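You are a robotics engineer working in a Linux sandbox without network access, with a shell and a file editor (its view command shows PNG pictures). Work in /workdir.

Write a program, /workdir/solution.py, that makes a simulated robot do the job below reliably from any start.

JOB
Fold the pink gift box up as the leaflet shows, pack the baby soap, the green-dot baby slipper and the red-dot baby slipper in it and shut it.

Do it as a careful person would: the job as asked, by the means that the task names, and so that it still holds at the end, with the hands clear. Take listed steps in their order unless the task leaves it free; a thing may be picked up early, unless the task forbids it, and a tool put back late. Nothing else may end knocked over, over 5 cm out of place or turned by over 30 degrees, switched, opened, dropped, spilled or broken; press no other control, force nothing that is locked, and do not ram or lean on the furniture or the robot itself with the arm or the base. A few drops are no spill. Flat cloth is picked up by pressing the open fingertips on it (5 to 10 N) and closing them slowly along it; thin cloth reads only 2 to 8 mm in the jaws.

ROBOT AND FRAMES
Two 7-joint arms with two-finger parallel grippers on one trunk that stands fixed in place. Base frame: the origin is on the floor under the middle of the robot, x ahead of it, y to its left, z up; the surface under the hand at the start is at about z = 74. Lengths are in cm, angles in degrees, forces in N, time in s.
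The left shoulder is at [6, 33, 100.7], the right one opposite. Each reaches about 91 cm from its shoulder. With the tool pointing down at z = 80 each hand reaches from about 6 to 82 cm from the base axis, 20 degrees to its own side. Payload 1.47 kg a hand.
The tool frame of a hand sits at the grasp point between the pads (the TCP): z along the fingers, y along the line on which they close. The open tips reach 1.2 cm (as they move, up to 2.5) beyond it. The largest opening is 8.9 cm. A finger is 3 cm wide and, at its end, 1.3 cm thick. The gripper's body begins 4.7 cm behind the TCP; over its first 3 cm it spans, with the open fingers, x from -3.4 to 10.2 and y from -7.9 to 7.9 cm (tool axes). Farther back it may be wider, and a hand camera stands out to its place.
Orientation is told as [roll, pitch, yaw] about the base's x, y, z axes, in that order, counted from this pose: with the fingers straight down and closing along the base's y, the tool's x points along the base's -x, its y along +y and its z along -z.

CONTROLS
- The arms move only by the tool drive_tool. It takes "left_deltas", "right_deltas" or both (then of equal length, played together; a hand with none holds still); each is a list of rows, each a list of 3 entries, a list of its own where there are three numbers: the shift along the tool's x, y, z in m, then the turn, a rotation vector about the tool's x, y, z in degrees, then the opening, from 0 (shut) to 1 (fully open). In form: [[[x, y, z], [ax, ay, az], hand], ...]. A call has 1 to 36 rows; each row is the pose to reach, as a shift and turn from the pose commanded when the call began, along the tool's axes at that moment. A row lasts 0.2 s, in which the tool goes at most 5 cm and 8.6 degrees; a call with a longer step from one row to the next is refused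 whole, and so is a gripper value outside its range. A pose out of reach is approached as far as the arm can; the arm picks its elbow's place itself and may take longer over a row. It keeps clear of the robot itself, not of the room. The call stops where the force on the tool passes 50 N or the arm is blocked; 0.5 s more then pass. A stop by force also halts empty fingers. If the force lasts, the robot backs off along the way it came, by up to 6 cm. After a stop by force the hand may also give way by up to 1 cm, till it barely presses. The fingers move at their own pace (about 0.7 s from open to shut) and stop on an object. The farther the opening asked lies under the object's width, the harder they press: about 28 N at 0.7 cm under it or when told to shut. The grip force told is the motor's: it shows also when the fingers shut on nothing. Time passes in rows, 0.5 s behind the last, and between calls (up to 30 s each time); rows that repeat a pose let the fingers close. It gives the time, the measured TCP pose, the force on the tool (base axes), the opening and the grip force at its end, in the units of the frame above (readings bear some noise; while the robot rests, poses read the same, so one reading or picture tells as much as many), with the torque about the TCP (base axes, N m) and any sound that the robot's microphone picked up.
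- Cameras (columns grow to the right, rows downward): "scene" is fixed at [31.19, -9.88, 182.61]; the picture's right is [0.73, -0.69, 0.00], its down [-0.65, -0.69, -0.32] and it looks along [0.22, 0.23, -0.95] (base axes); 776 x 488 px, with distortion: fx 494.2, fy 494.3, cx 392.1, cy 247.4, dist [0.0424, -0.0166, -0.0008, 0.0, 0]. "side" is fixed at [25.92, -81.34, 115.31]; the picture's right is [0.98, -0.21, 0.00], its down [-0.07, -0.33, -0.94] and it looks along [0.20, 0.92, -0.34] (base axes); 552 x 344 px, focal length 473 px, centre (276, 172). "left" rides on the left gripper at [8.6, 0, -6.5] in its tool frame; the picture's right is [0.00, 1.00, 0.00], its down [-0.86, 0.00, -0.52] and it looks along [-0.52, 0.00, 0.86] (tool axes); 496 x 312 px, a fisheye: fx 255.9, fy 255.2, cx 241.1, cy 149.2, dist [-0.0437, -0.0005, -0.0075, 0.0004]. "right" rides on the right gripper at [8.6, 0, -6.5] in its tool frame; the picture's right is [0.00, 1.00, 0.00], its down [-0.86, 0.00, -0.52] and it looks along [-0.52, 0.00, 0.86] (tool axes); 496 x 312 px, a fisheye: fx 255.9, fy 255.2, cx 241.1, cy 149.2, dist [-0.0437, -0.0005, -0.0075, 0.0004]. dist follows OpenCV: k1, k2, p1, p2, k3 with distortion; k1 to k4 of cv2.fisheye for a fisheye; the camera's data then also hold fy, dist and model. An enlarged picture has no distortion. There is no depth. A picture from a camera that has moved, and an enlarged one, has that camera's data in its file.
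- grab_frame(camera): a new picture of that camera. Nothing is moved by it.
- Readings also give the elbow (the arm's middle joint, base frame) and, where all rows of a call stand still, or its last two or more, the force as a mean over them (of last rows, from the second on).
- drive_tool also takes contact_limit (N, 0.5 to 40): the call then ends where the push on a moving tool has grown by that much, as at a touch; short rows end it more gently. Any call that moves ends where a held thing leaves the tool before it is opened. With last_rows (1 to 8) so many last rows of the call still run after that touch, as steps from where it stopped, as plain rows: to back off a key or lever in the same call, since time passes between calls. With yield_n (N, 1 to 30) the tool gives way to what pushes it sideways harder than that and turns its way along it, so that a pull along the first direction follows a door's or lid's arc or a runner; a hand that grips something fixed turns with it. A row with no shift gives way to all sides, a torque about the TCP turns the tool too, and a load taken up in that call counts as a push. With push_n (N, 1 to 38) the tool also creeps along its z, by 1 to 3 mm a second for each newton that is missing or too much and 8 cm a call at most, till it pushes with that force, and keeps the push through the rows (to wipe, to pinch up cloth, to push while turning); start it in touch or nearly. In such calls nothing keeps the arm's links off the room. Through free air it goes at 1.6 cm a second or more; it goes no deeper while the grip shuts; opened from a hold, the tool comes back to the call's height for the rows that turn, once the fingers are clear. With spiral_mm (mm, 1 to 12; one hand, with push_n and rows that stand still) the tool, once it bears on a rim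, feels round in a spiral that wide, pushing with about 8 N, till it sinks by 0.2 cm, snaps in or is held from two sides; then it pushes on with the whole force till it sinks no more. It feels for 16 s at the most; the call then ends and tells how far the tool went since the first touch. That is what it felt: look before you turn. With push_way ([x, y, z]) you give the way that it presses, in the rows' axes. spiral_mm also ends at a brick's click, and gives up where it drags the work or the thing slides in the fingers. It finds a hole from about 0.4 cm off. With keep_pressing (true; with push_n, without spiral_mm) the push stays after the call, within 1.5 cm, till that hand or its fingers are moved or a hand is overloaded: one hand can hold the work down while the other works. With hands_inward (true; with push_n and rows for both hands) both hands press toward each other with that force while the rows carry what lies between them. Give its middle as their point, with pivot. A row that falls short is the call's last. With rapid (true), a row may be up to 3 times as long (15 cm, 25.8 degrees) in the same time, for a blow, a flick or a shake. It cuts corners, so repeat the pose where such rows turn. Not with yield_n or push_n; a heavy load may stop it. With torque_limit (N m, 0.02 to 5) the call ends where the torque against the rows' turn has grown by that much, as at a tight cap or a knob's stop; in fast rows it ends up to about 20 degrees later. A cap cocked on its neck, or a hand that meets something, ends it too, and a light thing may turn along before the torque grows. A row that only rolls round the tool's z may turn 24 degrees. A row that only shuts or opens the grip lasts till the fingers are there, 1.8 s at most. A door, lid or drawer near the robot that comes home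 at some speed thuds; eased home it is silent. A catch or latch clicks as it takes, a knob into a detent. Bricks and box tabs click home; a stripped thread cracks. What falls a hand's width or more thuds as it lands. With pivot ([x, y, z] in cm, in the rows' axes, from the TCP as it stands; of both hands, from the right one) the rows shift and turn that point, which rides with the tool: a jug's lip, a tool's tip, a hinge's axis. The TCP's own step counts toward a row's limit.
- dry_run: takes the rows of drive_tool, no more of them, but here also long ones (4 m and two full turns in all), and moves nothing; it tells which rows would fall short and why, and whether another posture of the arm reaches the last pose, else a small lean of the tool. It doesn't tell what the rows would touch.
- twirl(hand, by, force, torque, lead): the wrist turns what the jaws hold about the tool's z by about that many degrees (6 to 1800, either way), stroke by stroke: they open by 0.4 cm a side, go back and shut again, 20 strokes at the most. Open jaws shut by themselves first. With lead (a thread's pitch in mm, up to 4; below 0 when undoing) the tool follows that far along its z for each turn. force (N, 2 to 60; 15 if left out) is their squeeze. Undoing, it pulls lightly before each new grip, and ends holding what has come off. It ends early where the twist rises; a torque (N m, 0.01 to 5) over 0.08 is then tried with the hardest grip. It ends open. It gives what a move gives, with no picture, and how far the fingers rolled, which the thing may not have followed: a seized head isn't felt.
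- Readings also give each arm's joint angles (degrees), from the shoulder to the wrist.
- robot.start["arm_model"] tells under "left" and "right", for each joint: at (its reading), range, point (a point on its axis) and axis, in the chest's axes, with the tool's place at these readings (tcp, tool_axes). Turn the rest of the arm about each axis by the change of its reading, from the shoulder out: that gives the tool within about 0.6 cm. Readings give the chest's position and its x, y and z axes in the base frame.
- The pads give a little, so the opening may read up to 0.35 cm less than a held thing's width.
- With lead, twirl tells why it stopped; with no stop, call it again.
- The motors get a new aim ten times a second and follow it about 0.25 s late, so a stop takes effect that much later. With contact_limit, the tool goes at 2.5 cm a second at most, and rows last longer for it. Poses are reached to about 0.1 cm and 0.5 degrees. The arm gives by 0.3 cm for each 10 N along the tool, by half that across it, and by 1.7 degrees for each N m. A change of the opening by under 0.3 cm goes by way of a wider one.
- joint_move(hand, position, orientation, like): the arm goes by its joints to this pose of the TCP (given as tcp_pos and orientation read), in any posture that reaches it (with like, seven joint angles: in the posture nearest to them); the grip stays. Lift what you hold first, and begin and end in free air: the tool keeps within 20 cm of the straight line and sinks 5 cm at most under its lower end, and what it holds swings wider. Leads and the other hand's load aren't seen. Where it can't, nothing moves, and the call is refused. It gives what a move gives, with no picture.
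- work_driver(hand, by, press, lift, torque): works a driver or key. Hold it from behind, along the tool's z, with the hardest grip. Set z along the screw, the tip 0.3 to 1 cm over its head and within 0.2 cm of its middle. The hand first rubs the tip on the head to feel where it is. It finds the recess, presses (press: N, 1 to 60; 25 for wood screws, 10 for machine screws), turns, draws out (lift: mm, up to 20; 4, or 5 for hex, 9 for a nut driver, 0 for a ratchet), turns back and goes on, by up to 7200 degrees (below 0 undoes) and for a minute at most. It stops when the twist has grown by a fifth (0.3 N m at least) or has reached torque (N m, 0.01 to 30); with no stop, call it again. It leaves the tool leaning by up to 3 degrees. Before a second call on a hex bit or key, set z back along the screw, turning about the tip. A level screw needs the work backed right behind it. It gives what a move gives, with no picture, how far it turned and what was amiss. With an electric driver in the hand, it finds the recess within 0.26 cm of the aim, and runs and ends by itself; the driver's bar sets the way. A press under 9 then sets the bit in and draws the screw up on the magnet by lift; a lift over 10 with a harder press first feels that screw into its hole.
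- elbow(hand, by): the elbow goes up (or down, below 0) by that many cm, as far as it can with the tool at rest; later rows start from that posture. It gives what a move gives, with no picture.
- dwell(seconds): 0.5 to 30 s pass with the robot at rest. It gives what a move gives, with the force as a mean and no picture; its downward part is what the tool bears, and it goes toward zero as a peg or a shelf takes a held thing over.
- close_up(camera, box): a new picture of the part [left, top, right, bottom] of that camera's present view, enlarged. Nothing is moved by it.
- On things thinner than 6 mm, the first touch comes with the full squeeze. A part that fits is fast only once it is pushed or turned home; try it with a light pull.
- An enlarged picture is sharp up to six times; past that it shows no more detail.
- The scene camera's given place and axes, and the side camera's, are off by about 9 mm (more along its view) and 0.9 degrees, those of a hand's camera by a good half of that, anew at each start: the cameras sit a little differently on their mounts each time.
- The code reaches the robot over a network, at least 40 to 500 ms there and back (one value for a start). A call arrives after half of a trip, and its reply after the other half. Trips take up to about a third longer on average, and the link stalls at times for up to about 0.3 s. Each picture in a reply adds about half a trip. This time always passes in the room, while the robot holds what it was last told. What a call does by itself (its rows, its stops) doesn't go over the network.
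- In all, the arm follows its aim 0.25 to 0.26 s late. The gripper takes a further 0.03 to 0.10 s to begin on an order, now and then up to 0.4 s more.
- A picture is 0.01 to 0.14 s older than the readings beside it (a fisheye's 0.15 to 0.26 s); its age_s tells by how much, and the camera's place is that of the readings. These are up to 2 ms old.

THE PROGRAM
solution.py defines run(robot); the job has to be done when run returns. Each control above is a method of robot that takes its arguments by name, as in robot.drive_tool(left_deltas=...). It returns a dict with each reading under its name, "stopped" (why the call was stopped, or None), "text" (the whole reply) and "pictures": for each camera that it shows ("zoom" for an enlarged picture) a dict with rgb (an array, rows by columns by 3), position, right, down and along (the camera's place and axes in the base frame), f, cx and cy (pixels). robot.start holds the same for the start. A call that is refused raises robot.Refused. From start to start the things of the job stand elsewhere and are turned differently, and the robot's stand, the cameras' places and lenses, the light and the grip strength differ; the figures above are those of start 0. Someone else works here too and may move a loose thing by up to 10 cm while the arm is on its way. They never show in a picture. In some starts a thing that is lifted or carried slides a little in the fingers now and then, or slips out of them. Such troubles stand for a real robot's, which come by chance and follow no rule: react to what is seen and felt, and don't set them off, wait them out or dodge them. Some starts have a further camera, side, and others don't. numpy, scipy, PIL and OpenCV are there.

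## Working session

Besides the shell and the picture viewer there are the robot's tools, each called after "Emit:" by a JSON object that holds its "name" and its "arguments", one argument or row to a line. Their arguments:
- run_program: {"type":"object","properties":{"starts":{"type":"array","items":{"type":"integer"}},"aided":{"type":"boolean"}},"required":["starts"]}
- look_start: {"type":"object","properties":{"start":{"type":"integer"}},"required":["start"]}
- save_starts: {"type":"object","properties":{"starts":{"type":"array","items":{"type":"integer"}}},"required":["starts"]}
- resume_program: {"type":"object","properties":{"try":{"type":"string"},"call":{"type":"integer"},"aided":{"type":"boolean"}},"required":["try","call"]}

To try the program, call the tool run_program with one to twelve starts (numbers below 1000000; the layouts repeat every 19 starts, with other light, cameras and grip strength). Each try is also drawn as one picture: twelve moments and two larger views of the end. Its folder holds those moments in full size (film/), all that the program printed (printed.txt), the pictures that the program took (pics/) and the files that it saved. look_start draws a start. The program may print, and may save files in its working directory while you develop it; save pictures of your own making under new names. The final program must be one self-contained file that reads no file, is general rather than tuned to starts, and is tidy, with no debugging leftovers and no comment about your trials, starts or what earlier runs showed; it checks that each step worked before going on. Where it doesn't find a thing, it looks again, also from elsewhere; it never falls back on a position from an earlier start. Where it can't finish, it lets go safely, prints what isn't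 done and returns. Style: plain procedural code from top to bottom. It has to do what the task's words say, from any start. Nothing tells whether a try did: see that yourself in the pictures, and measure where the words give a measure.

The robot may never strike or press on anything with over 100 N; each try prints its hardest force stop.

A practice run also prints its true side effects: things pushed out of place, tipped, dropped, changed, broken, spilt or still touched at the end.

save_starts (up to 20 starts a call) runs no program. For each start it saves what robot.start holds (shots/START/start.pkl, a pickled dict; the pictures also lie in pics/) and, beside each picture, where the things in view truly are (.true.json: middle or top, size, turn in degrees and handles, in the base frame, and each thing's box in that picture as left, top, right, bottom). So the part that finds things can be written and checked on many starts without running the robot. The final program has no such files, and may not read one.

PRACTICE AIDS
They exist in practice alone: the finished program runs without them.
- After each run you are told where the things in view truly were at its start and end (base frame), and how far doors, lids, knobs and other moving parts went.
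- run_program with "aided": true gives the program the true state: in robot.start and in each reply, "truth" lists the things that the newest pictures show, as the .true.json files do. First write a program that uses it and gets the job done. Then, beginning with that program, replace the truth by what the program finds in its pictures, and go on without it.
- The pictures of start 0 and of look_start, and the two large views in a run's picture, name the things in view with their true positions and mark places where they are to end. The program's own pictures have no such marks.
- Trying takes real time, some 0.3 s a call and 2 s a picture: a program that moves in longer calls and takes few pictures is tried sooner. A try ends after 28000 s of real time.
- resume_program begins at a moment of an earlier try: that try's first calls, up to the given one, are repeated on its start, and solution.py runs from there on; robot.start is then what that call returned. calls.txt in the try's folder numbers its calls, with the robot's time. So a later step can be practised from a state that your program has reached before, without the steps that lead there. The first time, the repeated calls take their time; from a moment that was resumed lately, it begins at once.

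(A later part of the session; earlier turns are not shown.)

```bash
cd /workdir; ls dev; ls runs | tail -5; cat dev/core.py
```

```text
aid.py
core.py
e1.py
e2.py
e2_full.py
e3.py
e4.py
e5.py
e6.py
e7.py
e8.py
fold.py
g1.py
g2.py
g3.py
g4.py
g5.py
geo.py
lib0.py
lib1.py
mk.py
model.py
show.py
t1.py
t2.py
util.py
047_start10
048_start10
049_start10
050_start10
051_start10
from collections import namedtuple
from types import SimpleNamespace

import cv2
import numpy as np
from scipy.spatial.transform import Rotation

Pose = namedtuple("Pose", "p R width")
HANDS = ("left", "right")
UP = np.array([0.0, 0.0, 1.0])
DOWN = np.diag([-1.0, 1.0, -1.0])
OPEN = 8.9
CARD = 0.28
S = SimpleNamespace(robot=None, read={}, aim={}, table=74.0, box=None)


class Trouble(Exception):
    """A step of the job did not work."""


def vec(*values):
    return np.array(values, float)


def cs(degrees):
    return np.cos(np.radians(degrees)), np.sin(np.radians(degrees))


def turn(axis, degrees):
    axis = np.asarray(axis, float)
    return Rotation.from_rotvec(axis / np.linalg.norm(axis) * np.radians(degrees)).as_matrix()


def axes(camera, lean=0.0, toward=0.0):
    """Tool axes: fingers down, camera at a bearing, then the wrist leant toward another bearing."""
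    c, s = cs(camera)
    return turn((-cs(toward)[1], cs(toward)[0], 0), lean) @ np.array([[c, s, 0], [s, -c, 0], [0, 0, -1.0]])


def reach(width):
    """How far the fingertips stand out beyond the TCP at an opening."""
    return 1.25 + 5.5 * (np.sqrt(1 - (width / 11.15 - 0.1487) ** 2) - 0.7644)


def tip_at(point, R, width=0.0, finger=0):
    """Pose with the middle of the tips, or the inner tip edge of one finger (+1 or -1), at a point."""
    return Pose(np.asarray(point, float) - R @ vec(0, finger * width / 2, reach(width)), R, width)


TIP_SHAPE = np.array([(side * (1.1 + 0.45 * cs(a)[0]), y, 0.45 * (cs(a)[1] - 1)) for side in (-1, 1) for y in (0, 0.62)
                      for a in range(0, 91, 15)] + [(side * 0.6, 1.33, -0.8) for side in (-1, 1)])


def touching(point, normal, R, width=0.0, fingers=(-1, 1)):
    """Pose at which the fingertips just touch a face, given by a point on it and its outward normal."""
    shape = np.concatenate([TIP_SHAPE * (1, f, 1) + (0, f * width / 2, reach(width)) for f in fingers]) @ R.T
    depth = -shape @ np.asarray(normal, float)
    weight = np.exp((depth - depth.max()) / 0.2)
    spot = weight @ shape / weight.sum()
    spot -= np.asarray(normal, float) * (depth.max() + spot @ normal)
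    return Pose(np.asarray(point, float) - spot, R, width)


def shifted(pose, x=0.0, y=0.0, z=0.0):
    return Pose(pose.p + (x, y, z), pose.R, pose.width)


def mirrored(pose, side):
    """The pose as it is for side +1, or its mirror image across the box's middle for side -1."""
    return Pose(pose.p * (side, 1, 1), np.diag([side, 1, 1.0]) @ pose.R @ np.diag([1.0, side, 1]), pose.width)


def on_box(pose):
    """A pose given in the box's frame, in the base frame."""
    R = turn(UP, S.box[2])
    return Pose(vec(S.box[0], S.box[1], S.table) + R @ pose.p, R @ pose.R, pose.width)


def note(reply):
    if "time" in reply:
        S.read = {key: value for key, value in S.read.items() if "mean force" not in key}
        S.read.update({key: value for key, value in reply.items() if key != "pictures"})
    return reply


def measured(hand):
    R = Rotation.from_euler("xyz", S.read[hand + "_orientation"], degrees=True).as_matrix() @ DOWN
    return Pose(vec(*S.read[hand + "_tcp_pos"]), R, S.read[hand + "_width"])


def force(hand):
    return vec(*S.read.get(hand + "_mean force", S.read[hand + "_contact_force"]))


def angle_between(a, b):
    return np.degrees(Rotation.from_matrix(a.T @ b).magnitude())


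def blend(a, b, share):
    rotation = Rotation.from_matrix(a.R.T @ b.R).as_rotvec()
    return Pose(a.p + (b.p - a.p) * share, a.R @ Rotation.from_rotvec(rotation * share).as_matrix(), b.width)


def drive(ways, step=3.5, swing=7.5, rest=0, **options):
    """Lead the hands through lists of poses in the base frame, by at most step cm and swing degrees a row."""
    rows = {hand: [] for hand in ways}
    here = {hand: S.aim[hand] for hand in ways}
    for i in range(max(len(way) for way in ways.values())):
        there = {hand: way[min(i, len(way) - 1)] for hand, way in ways.items()}
        count = max(max(np.linalg.norm(there[h].p - here[h].p) / step, angle_between(here[h].R, there[h].R) / swing) for h in ways)
        count = max(1, int(np.ceil(count - 1e-6)))
        for hand in ways:
            rows[hand] += [blend(here[hand], there[hand], (k + 1) / count) for k in range(count)]
        here = there
    rows = {hand: way + way[-1:] * rest for hand, way in rows.items()}
    total = len(next(iter(rows.values())))
    for part in np.array_split(np.arange(total), -(-total // 36)):
        deltas = {}
        for hand in ways:
            p, R, _ = S.aim[hand]
            deltas[hand + "_deltas"] = [[(R.T @ (row.p - p) / 100).tolist(), Rotation.from_matrix(R.T @ row.R).as_rotvec(degrees=True).tolist(),
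                                         float(np.clip(row.width / OPEN, 0, 1))] for row in (rows[hand][i] for i in part)]
        reply = note(S.robot.drive_tool(**deltas, **options))
        short = [key for key in reply if "out of reach" in key]
        for hand in HANDS:
            if hand in ways:
                S.aim[hand] = rows[hand][part[-1]]
            if (reply["stopped"] and (hand in ways or hand in reply["stopped"])) or any(key.startswith(hand) for key in short):
                S.aim[hand] = measured(hand)._replace(width=S.aim[hand].width)
        if reply["stopped"] or short:
            return reply["stopped"] or reply[short[0]]
    return None


def move(hand, poses, **options):
    """Lead one hand through poses given in the box's frame."""
    poses = [poses] if isinstance(poses, Pose) else poses
    stopped = drive({hand: [on_box(pose) for pose in poses]}, **options)
    if stopped:
        raise Trouble(f"the {hand} hand was stopped: {stopped}")


def arm_chain(hand, joints):
    """The tool's place and axes, and a point on and the direction of each joint's axis."""
    model = S.robot.start["arm_model"][hand] if "arm_model" in S.robot.start else S.model[hand]
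    R, t, points, directions = np.eye(3), vec(*S.read["chest position"]), [], []
    for axis, point, change in zip(model["axis"], model["point"], np.asarray(joints) - model["at"]):
        points.append(R @ point + t)
        directions.append(R @ axis)
        step = turn(axis, change)
        R, t = R @ step, t + R @ (point - step @ point)
    return R @ model["tcp"] + t, R @ np.array(model["tool_axes"]).T, np.array(points), np.array(directions)


def posture(hand, pose):
    """Joint angles that reach a pose with the elbow up."""
    side = 1 if hand == "right" else -1
    wrist = pose.p - 22 * pose.R[:, 2] - vec(6, -33 * side, 0)
    limits = vec(170, 112, 170, 178, 170, 172, 170)
    found = []
    for roll in (0, 110, -110):
        joints = vec(side * np.degrees(np.arctan2(wrist[1], wrist[0])), 0, 0, 90, 0, 80, roll)
        for i in range(50):
            p, R, points, directions = arm_chain(hand, joints)
            error = np.r_[pose.p - p, 20 * Rotation.from_matrix(pose.R @ R.T).as_rotvec()]
            J = np.r_[np.cross(directions, p - points).T, 20 * directions.T]
            change = np.degrees(J.T @ np.linalg.solve(J @ J.T + 0.5 * np.eye(6), error))
            if i < 42:
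                free = np.linalg.svd(J)[2][-1]
                change -= 0.3 * free * (free @ (vec(0, 0, 1, 0, 0.15, 0, 0) * joints))
            joints = np.clip(joints + change * min(1, 15 / (np.abs(change).max() + 1e-9)), -limits, limits)
        found.append((100 * np.linalg.norm(error) + np.abs(joints) @ (0, 0, 1, 0, 0.2, 0, 0.1), joints))
    return min(found, key=lambda entry: entry[0])[1]


def swing_to(hand, pose):
    """Go by the joints to a pose in the base frame, with the elbow up."""
    angles = Rotation.from_matrix(pose.R @ DOWN.T).as_euler("xyz", degrees=True)
    reply = note(S.robot.joint_move(hand=hand, position=pose.p.tolist(), orientation=angles.tolist(), like=posture(hand, pose).tolist()))
    S.aim[hand] = (measured(hand) if reply["stopped"] else pose)._replace(width=S.aim[hand].width)
    if reply["stopped"]:
        raise Trouble(f"the {hand} arm was stopped: {reply['stopped']}")


def press(hand, pose, newtons):
    """Come down on the card at a touching pose and press it to the table without pulling it sideways."""
    move(hand, [shifted(pose, z=1.0), shifted(pose, z=0.2)], step=1.5)
    target, offset = on_box(pose), vec(0, 0, -newtons / 30)
    for _ in range(5):
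        stopped = drive({hand: [shifted(target, *offset)]}, step=0.3, rest=2)
        if stopped:
            raise Trouble(f"the {hand} hand was stopped: {stopped}")
        push = force(hand)
        if abs(push[2] - newtons) < 2.5:
            return
        offset += (push[0] / 18, push[1] / 18, np.clip((push[2] - newtons) / 20, -0.6, 0.6))
```

```bash
cd /workdir; cat dev/fold.py; cat dev/e8.py; cat dev/aid.py; cat dev/mk.py
```

```text
WALL = 6.09
FLOOR_X, FLOOR_Y = 10.83, 6.15
EDGE = FLOOR_Y + WALL


def box_force(hand):
    return turn(UP, S.box[2]).T @ force(hand)


def on_arc(hinge, outward, radius, angle):
    """A point of a panel that is folded up by an angle, and the normal of its lower face."""
    c, s = cs(angle)
    outward = np.asarray(outward, float)
    return vec(*hinge, CARD / 2) + radius * (c * outward + s * UP), s * outward - c * UP


def prise(hand, hinge, outward, radius, R, finger, newtons, angle):
    """Lift the edge of a flat panel by the grip of a finger's pad that is pressed against it."""
    outward = np.asarray(outward, float)
    edge = vec(*hinge, -0.05) + radius * outward
    move(hand, [tip_at(edge + 0.7 * outward + 1.5 * UP, R, OPEN, finger)])
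    move(hand, [tip_at(edge + 0.7 * outward, R, OPEN, finger)], step=0.5)
    depth = 0.4
    for _ in range(5):
        move(hand, tip_at(edge - depth * outward, R, OPEN, finger), step=0.25, rest=2)
        push = box_force(hand)
        missing = newtons - push @ outward + 0.3 * push[2]
        log(f"pre{depth:.2f}")
        if missing < 0.8:
            break
        depth += min(missing / 9, 0.6)
    way, rise = [], 0.0
    while rise < radius * np.radians(angle):
        rise += min(0.06 + rise / 8, 0.7)
        a = np.degrees(rise / radius)
        point = on_arc(hinge, outward, radius - depth, a)[0]
        way.append(tip_at(point - (CARD / 2 + 0.05) * UP, R, OPEN, finger))
    move(hand, way)
    return way


def pinch_front(x, tilt=0.0, width=0.0):
    """Pose that grips the upright front wall while the floor is tilted up about the back crease."""
    crease = on_arc((x, FLOOR_Y), (0, -1, 0), 2 * FLOOR_Y, tilt)[0]
    return tip_at(crease + 3.0 * UP, axes(0), width)


def on_back(angle, x, radius, lean, toward):
    """Shut fingers on the outer face of the back wall or of the lid, which stand at an angle."""
    point, normal = on_arc((x, FLOOR_Y), (0, 1, 0), radius, angle)
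    return touching(point + normal * CARD / 2, normal, axes(90, lean, toward))


BACK_WAY = ((29, 11.8, 13.5, 62, 22), (42, 11.8, 13, 62, 22), (55, 11.5, 12.5, 60, 20), (68, 10.5, 12, 56, 20), (80, 9, 12, 52, 20),
            (92, 8, 11, 46, 20), (104, 7, 10, 40, 22), (116, 6, 9, 34, 26), (128, 5, 8, 28, 32), (139, 4, 7.5, 23, 40), (151, 3, 7.2, 19, 45))


def wait(seconds):
    note(S.robot.dwell(seconds=seconds))


def on_front(angle, x=-5.0):
    """The open hand's outer finger against the outer face of the front wall."""
    point, normal = on_arc((x, -FLOOR_Y), (0, -1, 0), 4.8, angle)
    return tip_at(point + normal * CARD / 2, axes(0, 10, -90), OPEN, 1)


def crease_front():
    free = shifted(pinch_front(6, 0, OPEN), y=-1.5)
    move("right", [pinch_front(6, 0, w) for w in (3, 6, OPEN)] + [free, shifted(on_front(55), y=-2.5)], step=2.5)
    move("right", [on_front(a) for a in np.linspace(58, 153, 10)], step=0.8)
    log("front", "side")
    wait(6)
    log('front', 'side')
    move("right", [on_front(a) for a in (135, 120, 100, 80)] + [shifted(on_front(70), y=-1.5), shifted(on_front(70), y=-1.5, z=9)], step=2)
    log("front rest", "side")


def crease_back():
    start = on_back(*BACK_WAY[0])
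    move("right", [tip_at((22, 3, 16), axes(60, 30, 0)), shifted(start, x=7, z=4), shifted(start, x=6)])
    move("right", [start] + [on_back(*stage) for stage in BACK_WAY[1:]], step=1.0)
    log("back", "side", P=(0, 5, 8))
    wait(6)
    log('back', 'side')
    move("right", [on_back(*stage) for stage in BACK_WAY[-2:2:-1]], step=1.5)
    move("right", [shifted(on_back(68, 10.5, 11, 56, 20), x=7, y=1, z=1)], step=2)
    log("back rest", "side", P=(0, 5, 8))


def hand_of(side):
    return "right" if side > 0 else "left"


def front_grip(side, width=0.0, lift=0.0):
    return mirrored(tip_at((3.5, -FLOOR_Y, 3.0 + lift), axes(0, 10, 0), width), side)


def aside(side, width=0.0):
    return mirrored(tip_at((22, -3, 16), axes(30, 20, 0), width), side)


def hold_front(side):
    """Pinch the upright front wall, which holds the box and sets it square."""
    hand = hand_of(side)
    move(hand, [front_grip(side, 5, 11), front_grip(side, 5)], step=2.5)
    move(hand, [front_grip(side, w) for w in (3, 1.5, 0)], rest=3)
    move(hand, front_grip(side, 0, -0.2), rest=2)


def leave_front(side):
    move(hand_of(side), [front_grip(side, w) for w in (2, 5, 5)] + [front_grip(side, 5, 11), aside(side)], step=3)


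def lid_grip(side, width=0.0, back=0.0, y=0.0, z=0.0):
    R = axes(0, 50, 0)
    return mirrored(tip_at(vec(7.0, FLOOR_Y - 0.15 + y, 15.2 + z) - back * R[:, 2], R, width), side)


def hold_lid(side):
    """Pinch the lid at its upper corner, which keeps the back wall upright."""
    hand = hand_of(side)
    move(hand, [lid_grip(side, OPEN, 13, 2), lid_grip(side, OPEN, 0, 2)], step=2.5)
    move(hand, [lid_grip(side, w, 0, y) for w, y in ((7, 1.6), (5, 1.2), (3.5, 0.8), (2, 0.4), (1, 0), (0, 0))], step=0.25, rest=3)
    move(hand, lid_grip(side, z=-0.3), rest=2)


def leave_lid(side):
    move(hand_of(side), [lid_grip(side, w) for w in (2, 5, OPEN)] + [lid_grip(side, OPEN, 0, 1.5), lid_grip(side, OPEN, 13, 1.5)], step=3)


def on_ear(angle, end):
    """Shut fingers on the outer face of the right-hand ear of the back (+1) or front (-1) wall."""
    if end > 0:
        wall, height = 84, 1.9
        R = axes(*(np.interp(angle, (20, 60, 90, 120, 140), values) for values in ((105, 92, 70, 70, 70), (52, 47, 42, 42, 42), (-40, -40, -35, -15, -10))))
    else:
        wall, height, R = 90, 2.4, axes(-50, 30, 0)
    c, s = cs(angle)
    tilt = turn((1, 0, 0), end * (wall - 90))
    normal = tilt @ vec(s, end * c, 0)
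    point = vec(10.5, end * FLOOR_Y, 0) + tilt @ vec(4.5 * c, -end * 4.5 * s, height + 2.2 * s * np.radians(wall - 90))
    return touching(point + normal * CARD / 2, normal, R)


def fold_ears(side):
    hand = hand_of(side)
    for end in (1, -1):
        start = on_ear(-28 if end > 0 else -22, end)
        move(hand, [mirrored(pose, side) for pose in (shifted(start, x=6, z=3), shifted(start, x=4), start)], step=2.5)
        move(hand, [mirrored(on_ear(a, end), side) for a in np.linspace(-10, 141, 14)], step=1.0)
        log("ear", "side", P=(8 * side, 0, 4), half=12)
        wait(4)
        move(hand, [mirrored(pose, side) for pose in [on_ear(a, end) for a in (120, 100, 80, 60)] + [shifted(on_ear(60, end), x=7, z=3)]], step=2)
        log("ear rest", "side", P=(8 * side, 0, 4), half=12)


FLAP = 12.67


def side_axes(out, forward):
    """Fingers closing across the right-hand wall, with the wrist leant outward and to the front."""
    return turn((0, 1, 0), out) @ axes(90, forward, -90)


def on_flap_edge(angle, depth, out=18, forward=0, width=0.0):
    """The back of the inner finger against the free edge of the right-hand side flap."""
    R = side_axes(out, forward)
    point = on_arc((FLOOR_X, 0), (1, 0, 0), FLAP - depth, angle)[0]
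    return tip_at(point + R @ vec(0, 1.33, 2.2), R, width, -1)


def on_inner_wall(angle, width, out, radius=4.4):
    """The inner finger on the right-hand inner wall, which is rolled over from upright by an angle."""
    c, s = cs(angle)
    hinge = vec(FLOOR_X, -0.5, WALL + CARD / 2) + 0.68 * vec(-cs(angle / 2)[1], 0, cs(angle / 2)[0])
    normal = vec(c, 0, s)
    return touching(hinge + radius * vec(-s, 0, c) + normal * CARD / 2, normal, side_axes(out, 33), width, (-1,))


def tipped(pose, angle):
    """A pose that rides with the box as its right-hand end is tipped up about the left-hand crease."""
    R, crease = turn((0, 1, 0), -angle), vec(-FLOOR_X, 0, 0)
    return Pose(crease + R @ (pose.p - crease), R @ pose.R, pose.width)


def raise_side(side):
    hand, holder = hand_of(side), hand_of(-side)
    P = (12 * side, 0, 4)

    def grip(angle, lift=0.0):
        return mirrored(tipped(front_grip(-1, 0, lift), angle), side)

    def edge(*values):
        return mirrored(on_flap_edge(*values), side)

    move(hand, [shifted(edge(13, -1.2), z=5), edge(13, -1.2)])
    move(holder, grip(6.5), swing=1.5, rest=2)
    depth = 0.2
    for _ in range(5):
        move(hand, edge(13, depth), step=0.3, rest=2)
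        missing = 3.5 - side * box_force(hand)[0]
        log(f"pre{depth:.2f}")
        if missing < 0.8:
            break
        depth += min(missing / 8, 0.5)
    drive({holder: [on_box(grip(a, -0.2)) for a in (4.4, 2.2, 0)], hand: [on_box(edge(a, depth + 0.1)) for a in (15, 17, 19)]}, step=0.3)
    move(hand, [edge(26, depth + 0.2)] + [edge(a, depth + 0.3, *rest) for a, *rest in ((34,), (42,), (52, 18, 12), (65, 15, 28), (80, 10, 28), (93, 10, 28))], step=0.6)
    log("raised", "side", P=P, half=12)
    wait(3)
    move(hand, [edge(75, 0.6, 12, 28), edge(55, 0.3, 18, 20), edge(42, -1.5, 18, 10), shifted(edge(42, -1.5, 18, 10), x=2 * side, z=8)], step=2)
    log("flap rest", "side", P=P, half=12)


def main():
    P = (10, 0, 4)
    move("right", [shifted(on_flap_edge(40, -1.5, 18, 15), x=1, z=6), on_flap_edge(40, -1.0, 18, 15)])
    move("right", [on_flap_edge(*s) for s in ((46, 0.4, 18, 18), (55, 0.6, 18, 26, 1), (65, 0.7, 15, 33, 3), (78, 0.7, 10, 33, 5), (92, 0.7, 10, 33, 7.2))], step=0.8)
    for s in ((30, 7.2, 10), (65, 7.2, 10), (90, 7.2, 10), (105, 6.6, 10), (120, 5.9, 8), (135, 4.8, 5), (150, 3.6, 2), (162, 2.6, 0), (172, 1.8, 0)):
        move("right", on_inner_wall(*s), step=0.7, rest=2)
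        log(f"{s[0]}", "side", P=P, half=10)
    last = on_inner_wall(180, 0.96, 0)
    move("right", last._replace(width=0), step=0.7, rest=4)
    log("shut", "side", P=P, half=10); print(S.read["right_width"], S.read["right_gripper_force"])
    move("right", last._replace(width=7), rest=4)
    log("open", "side", P=P, half=10)
    move("right", shifted(last._replace(width=7), y=-4, z=9))
    log("away", "side", "scene", P=P, half=10)


# ---------------- development helpers
np.set_printoptions(precision=2, suppress=True, linewidth=200)
S.truth = {}
S.pics = {}
_note = note
def note(reply):
    for t in (reply.get("truth") or []):
        S.truth[t["name"].replace("pink gift box ", "")] = t
    for k, v in reply.items():
        if "out of reach" in k or "sound" in k or "heard" in k: print("  !!", k, v)
    for k, v in (reply.get("pictures") or {}).items(): S.pics[k] = v
    return _note(reply)
def begin(robot):
    S.robot = robot
    note(robot.start)
    for hand in HANDS: S.aim[hand] = measured(hand)
    for hand in HANDS: S.aim[hand] = S.aim[hand]._replace(width=0.0 if S.aim[hand].width < 0.3 else OPEN if S.aim[hand].width > 8.7 else S.aim[hand].width)
def true_box():
    b = S.truth["pink gift box"]; S.box = (b["centre"][0], b["centre"][1], b["yaw"])
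def _project(pic, P):
    P=np.asarray(P,float)-np.asarray(pic['position'],float)
    x=P@np.asarray(pic['right']); y=P@np.asarray(pic['down']); z=P@np.asarray(pic['along'])
    return np.array([pic['f']*x/z+pic['cx'],pic['f']*y/z+pic['cy']])
def tlook(cam="scene", P=(0, 0, 4), half=17):
    if cam not in S.pics: note(S.robot.grab_frame(camera=cam))
    pic = S.pics[cam]; P = on_box(Pose(vec(*P), np.eye(3), 0)).p if S.box else vec(45, 0, 76)
    c = _project(pic, P); h = half*pic["f"]/np.linalg.norm(P-pic["position"]); H,W = pic["rgb"].shape[:2]
    note(S.robot.close_up(camera=cam, box=[int(max(0,c[0]-h*1.5)),int(max(0,c[1]-h)),int(min(W,c[0]+h*1.5)),int(min(H,c[1]+h))]))
SHORT = {"left ":"L","right ":"R"," wall":"","wall ":"","front ":"f","back ":"b","lid wing":"wing"," flap":""}
def allang():
    out = []
    for k, v in sorted(S.truth.items()):
        if "now" in v and abs(v["now"]) > 0.7:
            for a, b in SHORT.items(): k = k.replace(a, b)
            out.append(f"{k}={v['now']:.0f}")
    return " ".join(out)
def F(hand): return (turn(UP, S.box[2]).T @ force(hand)).round(1)
def tip(hand):
    m = measured(hand); return turn(UP, S.box[2]).T @ (m.p + m.R @ vec(0, 0, reach(m.width)) - vec(S.box[0], S.box[1], S.table))
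def log(tag, *cams, P=(0, 0, 4), half=17):
    for cam in cams: tlook(cam, P, half)
    b = S.truth.get("pink gift box")
    s = f"#{S.robot.n} {tag} t={S.read['time']:.0f} L{tip('left').round(2)}{F('left')} R{tip('right').round(2)}{F('right')}"
    if cams and b:
        d = turn(UP, S.box[2]).T @ (vec(*b["centre"]) - vec(S.box[0], S.box[1], S.table))
        s += f" box{d.round(1)} {b['yaw']-S.box[2]:.0f}/{b['tilt']} " + allang()
    print(s.replace("[ ", "[").replace("  ", " ").replace("  ", " "))
import pickle
class Spy:
    def __init__(self, robot, n):
        self._r = robot; self.start = robot.start; self.Refused = robot.Refused; self.n = n; self.states = {}
    def keep(self):
        self.states[self.n] = pickle.dumps({k: ({h: tuple(p) for h, p in v.items()} if k == "aim" else v) for k, v in vars(S).items() if k not in ("robot", "model", "pics") and not k.startswith("_")})
    def flush(self):
        self.keep(); pickle.dump(self.states, open("states.pkl", "wb"))
    def __getattr__(self, name):
        f = getattr(self._r, name)
        def g(**kw):
            self.keep(); self.n += 1
            return f(**kw)
        return g
def run(robot):
    spy = Spy(robot, RESUME[0] if RESUME else 0)
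    begin(spy)
    if RESUME:
        st = pickle.loads(RESUME[1]); st["aim"] = {h: Pose(*p) for h, p in st["aim"].items()}
        vars(S).update(st); note(robot.start)
    try:
        main()
    except Trouble as e:
        print("TROUBLE", e); log("trouble", "scene", *(["side"] if HAS_SIDE else []))
    finally:
        spy.flush()
HAS_SIDE = True
#!/usr/bin/env python3
# mk.py exp.py [RUN CALL]
import sys, glob, pickle, py_compile, os
os.chdir('/workdir/dev')
parts=[p for p in ('core.py','see.py','fold.py','pack.py','place.py') if os.path.exists(p)]+['model.py','aid.py',sys.argv[1]]
src=''.join(open(p).read() for p in parts)
res=None
if len(sys.argv)>2:
    d=sorted(glob.glob('/workdir/runs/'+sys.argv[2]+'*'))[-1]; st=pickle.load(open(d+'/states.pkl','rb')); n=int(sys.argv[3]); res=(n,st[n])
src+='\nRESUME = '+repr(res)+'\n'
open('/workdir/solution.py','w').write(src); py_compile.compile('/workdir/solution.py',doraise=True); print('ok')
```

```bash
cd /workdir; cat runs/051_start10/printed.txt; ls runs/051_start10/pics; cat dev/show.py; cat dev/model.py
```

```text
#124 30 t=330 L[-6.96 6.13 15.25][-0.1 0.3 8.6] R[12.89 0.63 10.52][1.8 0.3 -0.1] box[-0.3 -0.1 0.2] 0/0 back=89 front=90 Lbear=86 Lfear=86 Linner=1 Louter=47 Ltop=1 lid=1 Rbear=90 Rfear=90 Rinner=11 Rwing=1 Router=90 Rtop=15
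#126 65 t=334 L[-6.97 6.14 15.25][-0.3 0.6 8.2] R[10.54 0.76 8.82][1.6 -0. 1.6] box[-0.3 -0. 0.1] 0/0 back=89 front=90 Lbear=86 Lfear=86 Linner=1 Louter=47 Ltop=1 lid=1 Rbear=90 Rfear=90 Rinner=13 Rwing=1 Router=90 Rtop=46
#128 90 t=336 L[-6.97 6.15 15.25][-0.5 0.3 7.8] R[9.72 0.73 7.09][1.2 0.3 1.4] box[-0.3 -0. 0.1] 0/0 back=89 front=83 Lbear=86 Lfear=86 Linner=1 Louter=47 Ltop=1 lid=1 Rbear=90 Rfear=90 Rinner=13 Rwing=1 Router=90 Rtop=71
#130 105 t=339 L[-6.97 6.15 15.25][-0.1 0.1 7.8] R[9.45 0.79 5.85][0.6 0.5 2.7] box[-0.3 -0. 0.1] 0/0 back=89 front=84 Lbear=86 Lfear=86 Linner=1 Louter=47 Ltop=1 lid=1 Rbear=90 Rfear=90 Rinner=17 Rwing=1 Router=90 Rtop=85
#132 120 t=341 L[-6.97 6.16 15.25][-0.1 -0.1 7.6] R[9.4 0.68 4.87][-0.3 0.8 2.2] box[-0.3 -0. 0.1] 0/0 back=89 front=85 Lbear=86 Lfear=86 Linner=1 Louter=47 Ltop=1 lid=1 Rbear=90 Rfear=90 Rinner=23 Rwing=1 Router=89 Rtop=94
#134 135 t=343 L[-6.97 6.15 15.25][-0.3 0.5 7.8] R[9.26 0.67 4.04][-0.9 0.1 2.2] box[-0.3 -0. 0.1] 0/0 back=89 front=86 Lbear=86 Lfear=86 Linner=1 Louter=47 Ltop=1 lid=1 Rbear=90 Rfear=90 Rinner=34 Rwing=1 Router=90 Rtop=98
#136 150 t=345 L[-6.96 6.15 15.25][0.4 0.2 7.9] R[9.57 0.68 3.26][-0.9 -0.3 2.1] box[-0.3 -0. 0.1] 0/0 back=89 front=86 Lbear=86 Lfear=86 Linner=1 Louter=47 Ltop=1 lid=1 Rbear=90 Rfear=90 Rinner=52 Rwing=1 Router=90 Rtop=98
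#138 162 t=347 L[-6.95 6.15 15.25][0. 0.1 7.9] R[9.71 0.53 2.87][-3. 1.1 3.2] box[-0.3 -0. 0.1] 0/0 back=89 front=86 Lbear=86 Lfear=86 Linner=1 Louter=47 Ltop=1 lid=1 Rbear=90 Rfear=90 Rinner=62 Rwing=1 Router=89 Rtop=98
#140 172 t=350 L[-6.86 6.12 15.26][1.3 -0. 8.1] R[9.72 0.42 2.84][-6. 3.8 9.9] box[-0.2 -0.1 0.1] 0/0 back=89 front=86 Lbear=86 Lfear=86 Linner=1 Louter=47 Ltop=1 lid=1 Rbear=90 Rfear=89 Rinner=67 Rwing=1 Router=89 Rtop=95
#142 shut t=352 L[-6.8 6.07 15.25][2.3 -0.6 8.4] R[9.82 0.3 2.87][-6.2 8.7 18.1] box[-0.2 -0.2 0.1] 0/0 back=89 front=86 Lbear=86 Lfear=86 Linner=1 Louter=47 Ltop=1 lid=1 Rbear=90 Rfear=89 Rinner=75 Rwing=1 Router=89 Rtop=89
2.12 22.8
#144 open t=357 L[-6.85 6.1 15.25][1.5 -0.3 8.4] R[9.97 -0.06 3.5 ][-0.2 0.1 0.8] box[-0.2 -0.1 0.2] 0/0 back=89 front=86 Lbear=86 Lfear=86 Linner=1 Louter=47 Ltop=1 lid=2 Rbear=89 Rfear=89 Rinner=61 Rwing=1 Router=86 Rtop=76
#148 away t=359 L[-6.88 6.13 15.25][0.7 -0.5 9. ] R[10.47 -4.78 11.27][1. 0.3 0. ] box[-0.2 -0.2 0.2] 0/0 back=89 front=86 Lbear=85 Lfear=86 Linner=1 Louter=47 Ltop=1 lid=2 Rbear=86 Rfear=83 Rinner=45 Rwing=1 Router=52 Rtop=57
157_zoom.json
157_zoom.png
161_side.json
161_side.png
162_zoom.json
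162_zoom.png
164_zoom.json
164_zoom.png
167_zoom.json
167_zoom.png
169_zoom.json
169_zoom.png
171_zoom.json
171_zoom.png
173_zoom.json
173_zoom.png
175_zoom.json
175_zoom.png
177_zoom.json
177_zoom.png
179_zoom.json
179_zoom.png
181_zoom.json
181_zoom.png
184_zoom.json
184_zoom.png
186_zoom.json
186_zoom.png
187_scene.json
187_scene.png
188_zoom.json
188_zoom.png
import sys,glob; sys.path.insert(0,'/workdir/dev')
from util import *
d=sorted(glob.glob('/workdir/runs/*'))[-1] if len(sys.argv)<2 or sys.argv[1]=='-' else sorted(glob.glob('/workdir/runs/'+sys.argv[1]+'*'))[-1]
pat=sys.argv[2] if len(sys.argv)>2 else 'zoom'
cols=int(sys.argv[3]) if len(sys.argv)>3 else 3
sc=float(sys.argv[4]) if len(sys.argv)>4 else 1.0
fs=[f for f in sorted(glob.glob(d+'/pics/*.png')) if any(p in f.split('/')[-1] for p in pat.split(',')) and not f.split('/')[-1].startswith('000')]
if len(sys.argv)>5: fs=eval('fs['+sys.argv[5]+']')
ims=[]
for f in fs:
    i=np.array(Image.open(f).convert('RGB')).astype(float); i=(255*(i/max(np.percentile(i,99),1)).clip(0,1)**0.75).astype(np.uint8)
    i=cv2.resize(i,None,fx=sc,fy=sc,interpolation=cv2.INTER_AREA); cv2.putText(i,f.split('/')[-1][:-4],(3,14),0,0.45,(255,255,0),1); ims.append(i)
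montage(ims,cols,'/workdir/v.png'); print(d,len(ims))
S.model = {'left': {'at': [-57.13, -35.78, 44.88, 130.68, 25.1, 77.57, 156.06], 'range': [[-175.0, 175.0], [-116.0, 118.0], [-175.0, 175.0], [-3.0, 181.0], [-175.0, 175.0], [-95.0, 178.0], [-175.0, 175.0]], 'point': [[6.0, 33.0, 0.0], [6.0, 33.0, 0.0], [-3.3, 18.61, 23.77], [1.45, 19.13, 25.94], [34.74, 30.31, 25.45], [34.74, 30.31, 25.45], [41.7, 33.38, 15.76]], 'axis': [[0.0, 0.0, -1.0], [-0.8399, 0.5427, 0.0], [0.3173, 0.4911, -0.8112], [-0.2845, 0.8653, 0.4126], [-0.8929, -0.3959, 0.2146], [-0.4057, 0.914, -0.0019], [-0.0013, 0.0015, 1.0]], 'slides': [False, False, False, False, False, False, False], 'tcp': [41.72, 33.36, 0.78], 'tool_axes': [[-1.0, 0.0002, -0.0013], [0.0002, 1.0, -0.0015], [0.0013, -0.0015, -1.0]]}, 'right': {'at': [27.84, -1.21, 5.01, 107.51, 0.11, 73.7, -147.21], 'range': [[-175.0, 175.0], [-116.0, 118.0], [-175.0, 175.0], [-3.0, 181.0], [-175.0, 175.0], [-95.0, 178.0], [-175.0, 175.0]], 'point': [[6.0, -33.0, 0.0], [6.0, -33.0, 0.0], [5.45, -33.29, 29.29], [9.86, -30.44, 29.4], [39.31, -11.44, 27.23], [39.31, -11.44, 27.23], [45.7, -7.32, 17.53]], 'axis': [[0.0, 0.0, 1.0], [-0.467, 0.8843, 0.0], [-0.0187, -0.0099, 0.9998], [-0.5424, 0.8401, -0.0018], [0.8067, 0.5201, -0.2806], [-0.5419, 0.8404, 0.0], [0.0001, 0.0, -1.0]], 'slides': [False, False, False, False, False, False, False], 'tcp': [45.7, -7.32, 2.55], 'tool_axes': [[-1.0, -0.0004, -0.0001], [-0.0004, 1.0, 0.0], [0.0001, 0.0, -1.0]]}}
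```

```bash
cd /workdir; python3 dev/show.py 051 zoom 3 0.7 "5:12"; python3 -c "
from PIL import Image; print(Image.open('v.png').size)"
```

```text
/workdir/runs/051_start10 7
(1158, 723)
```

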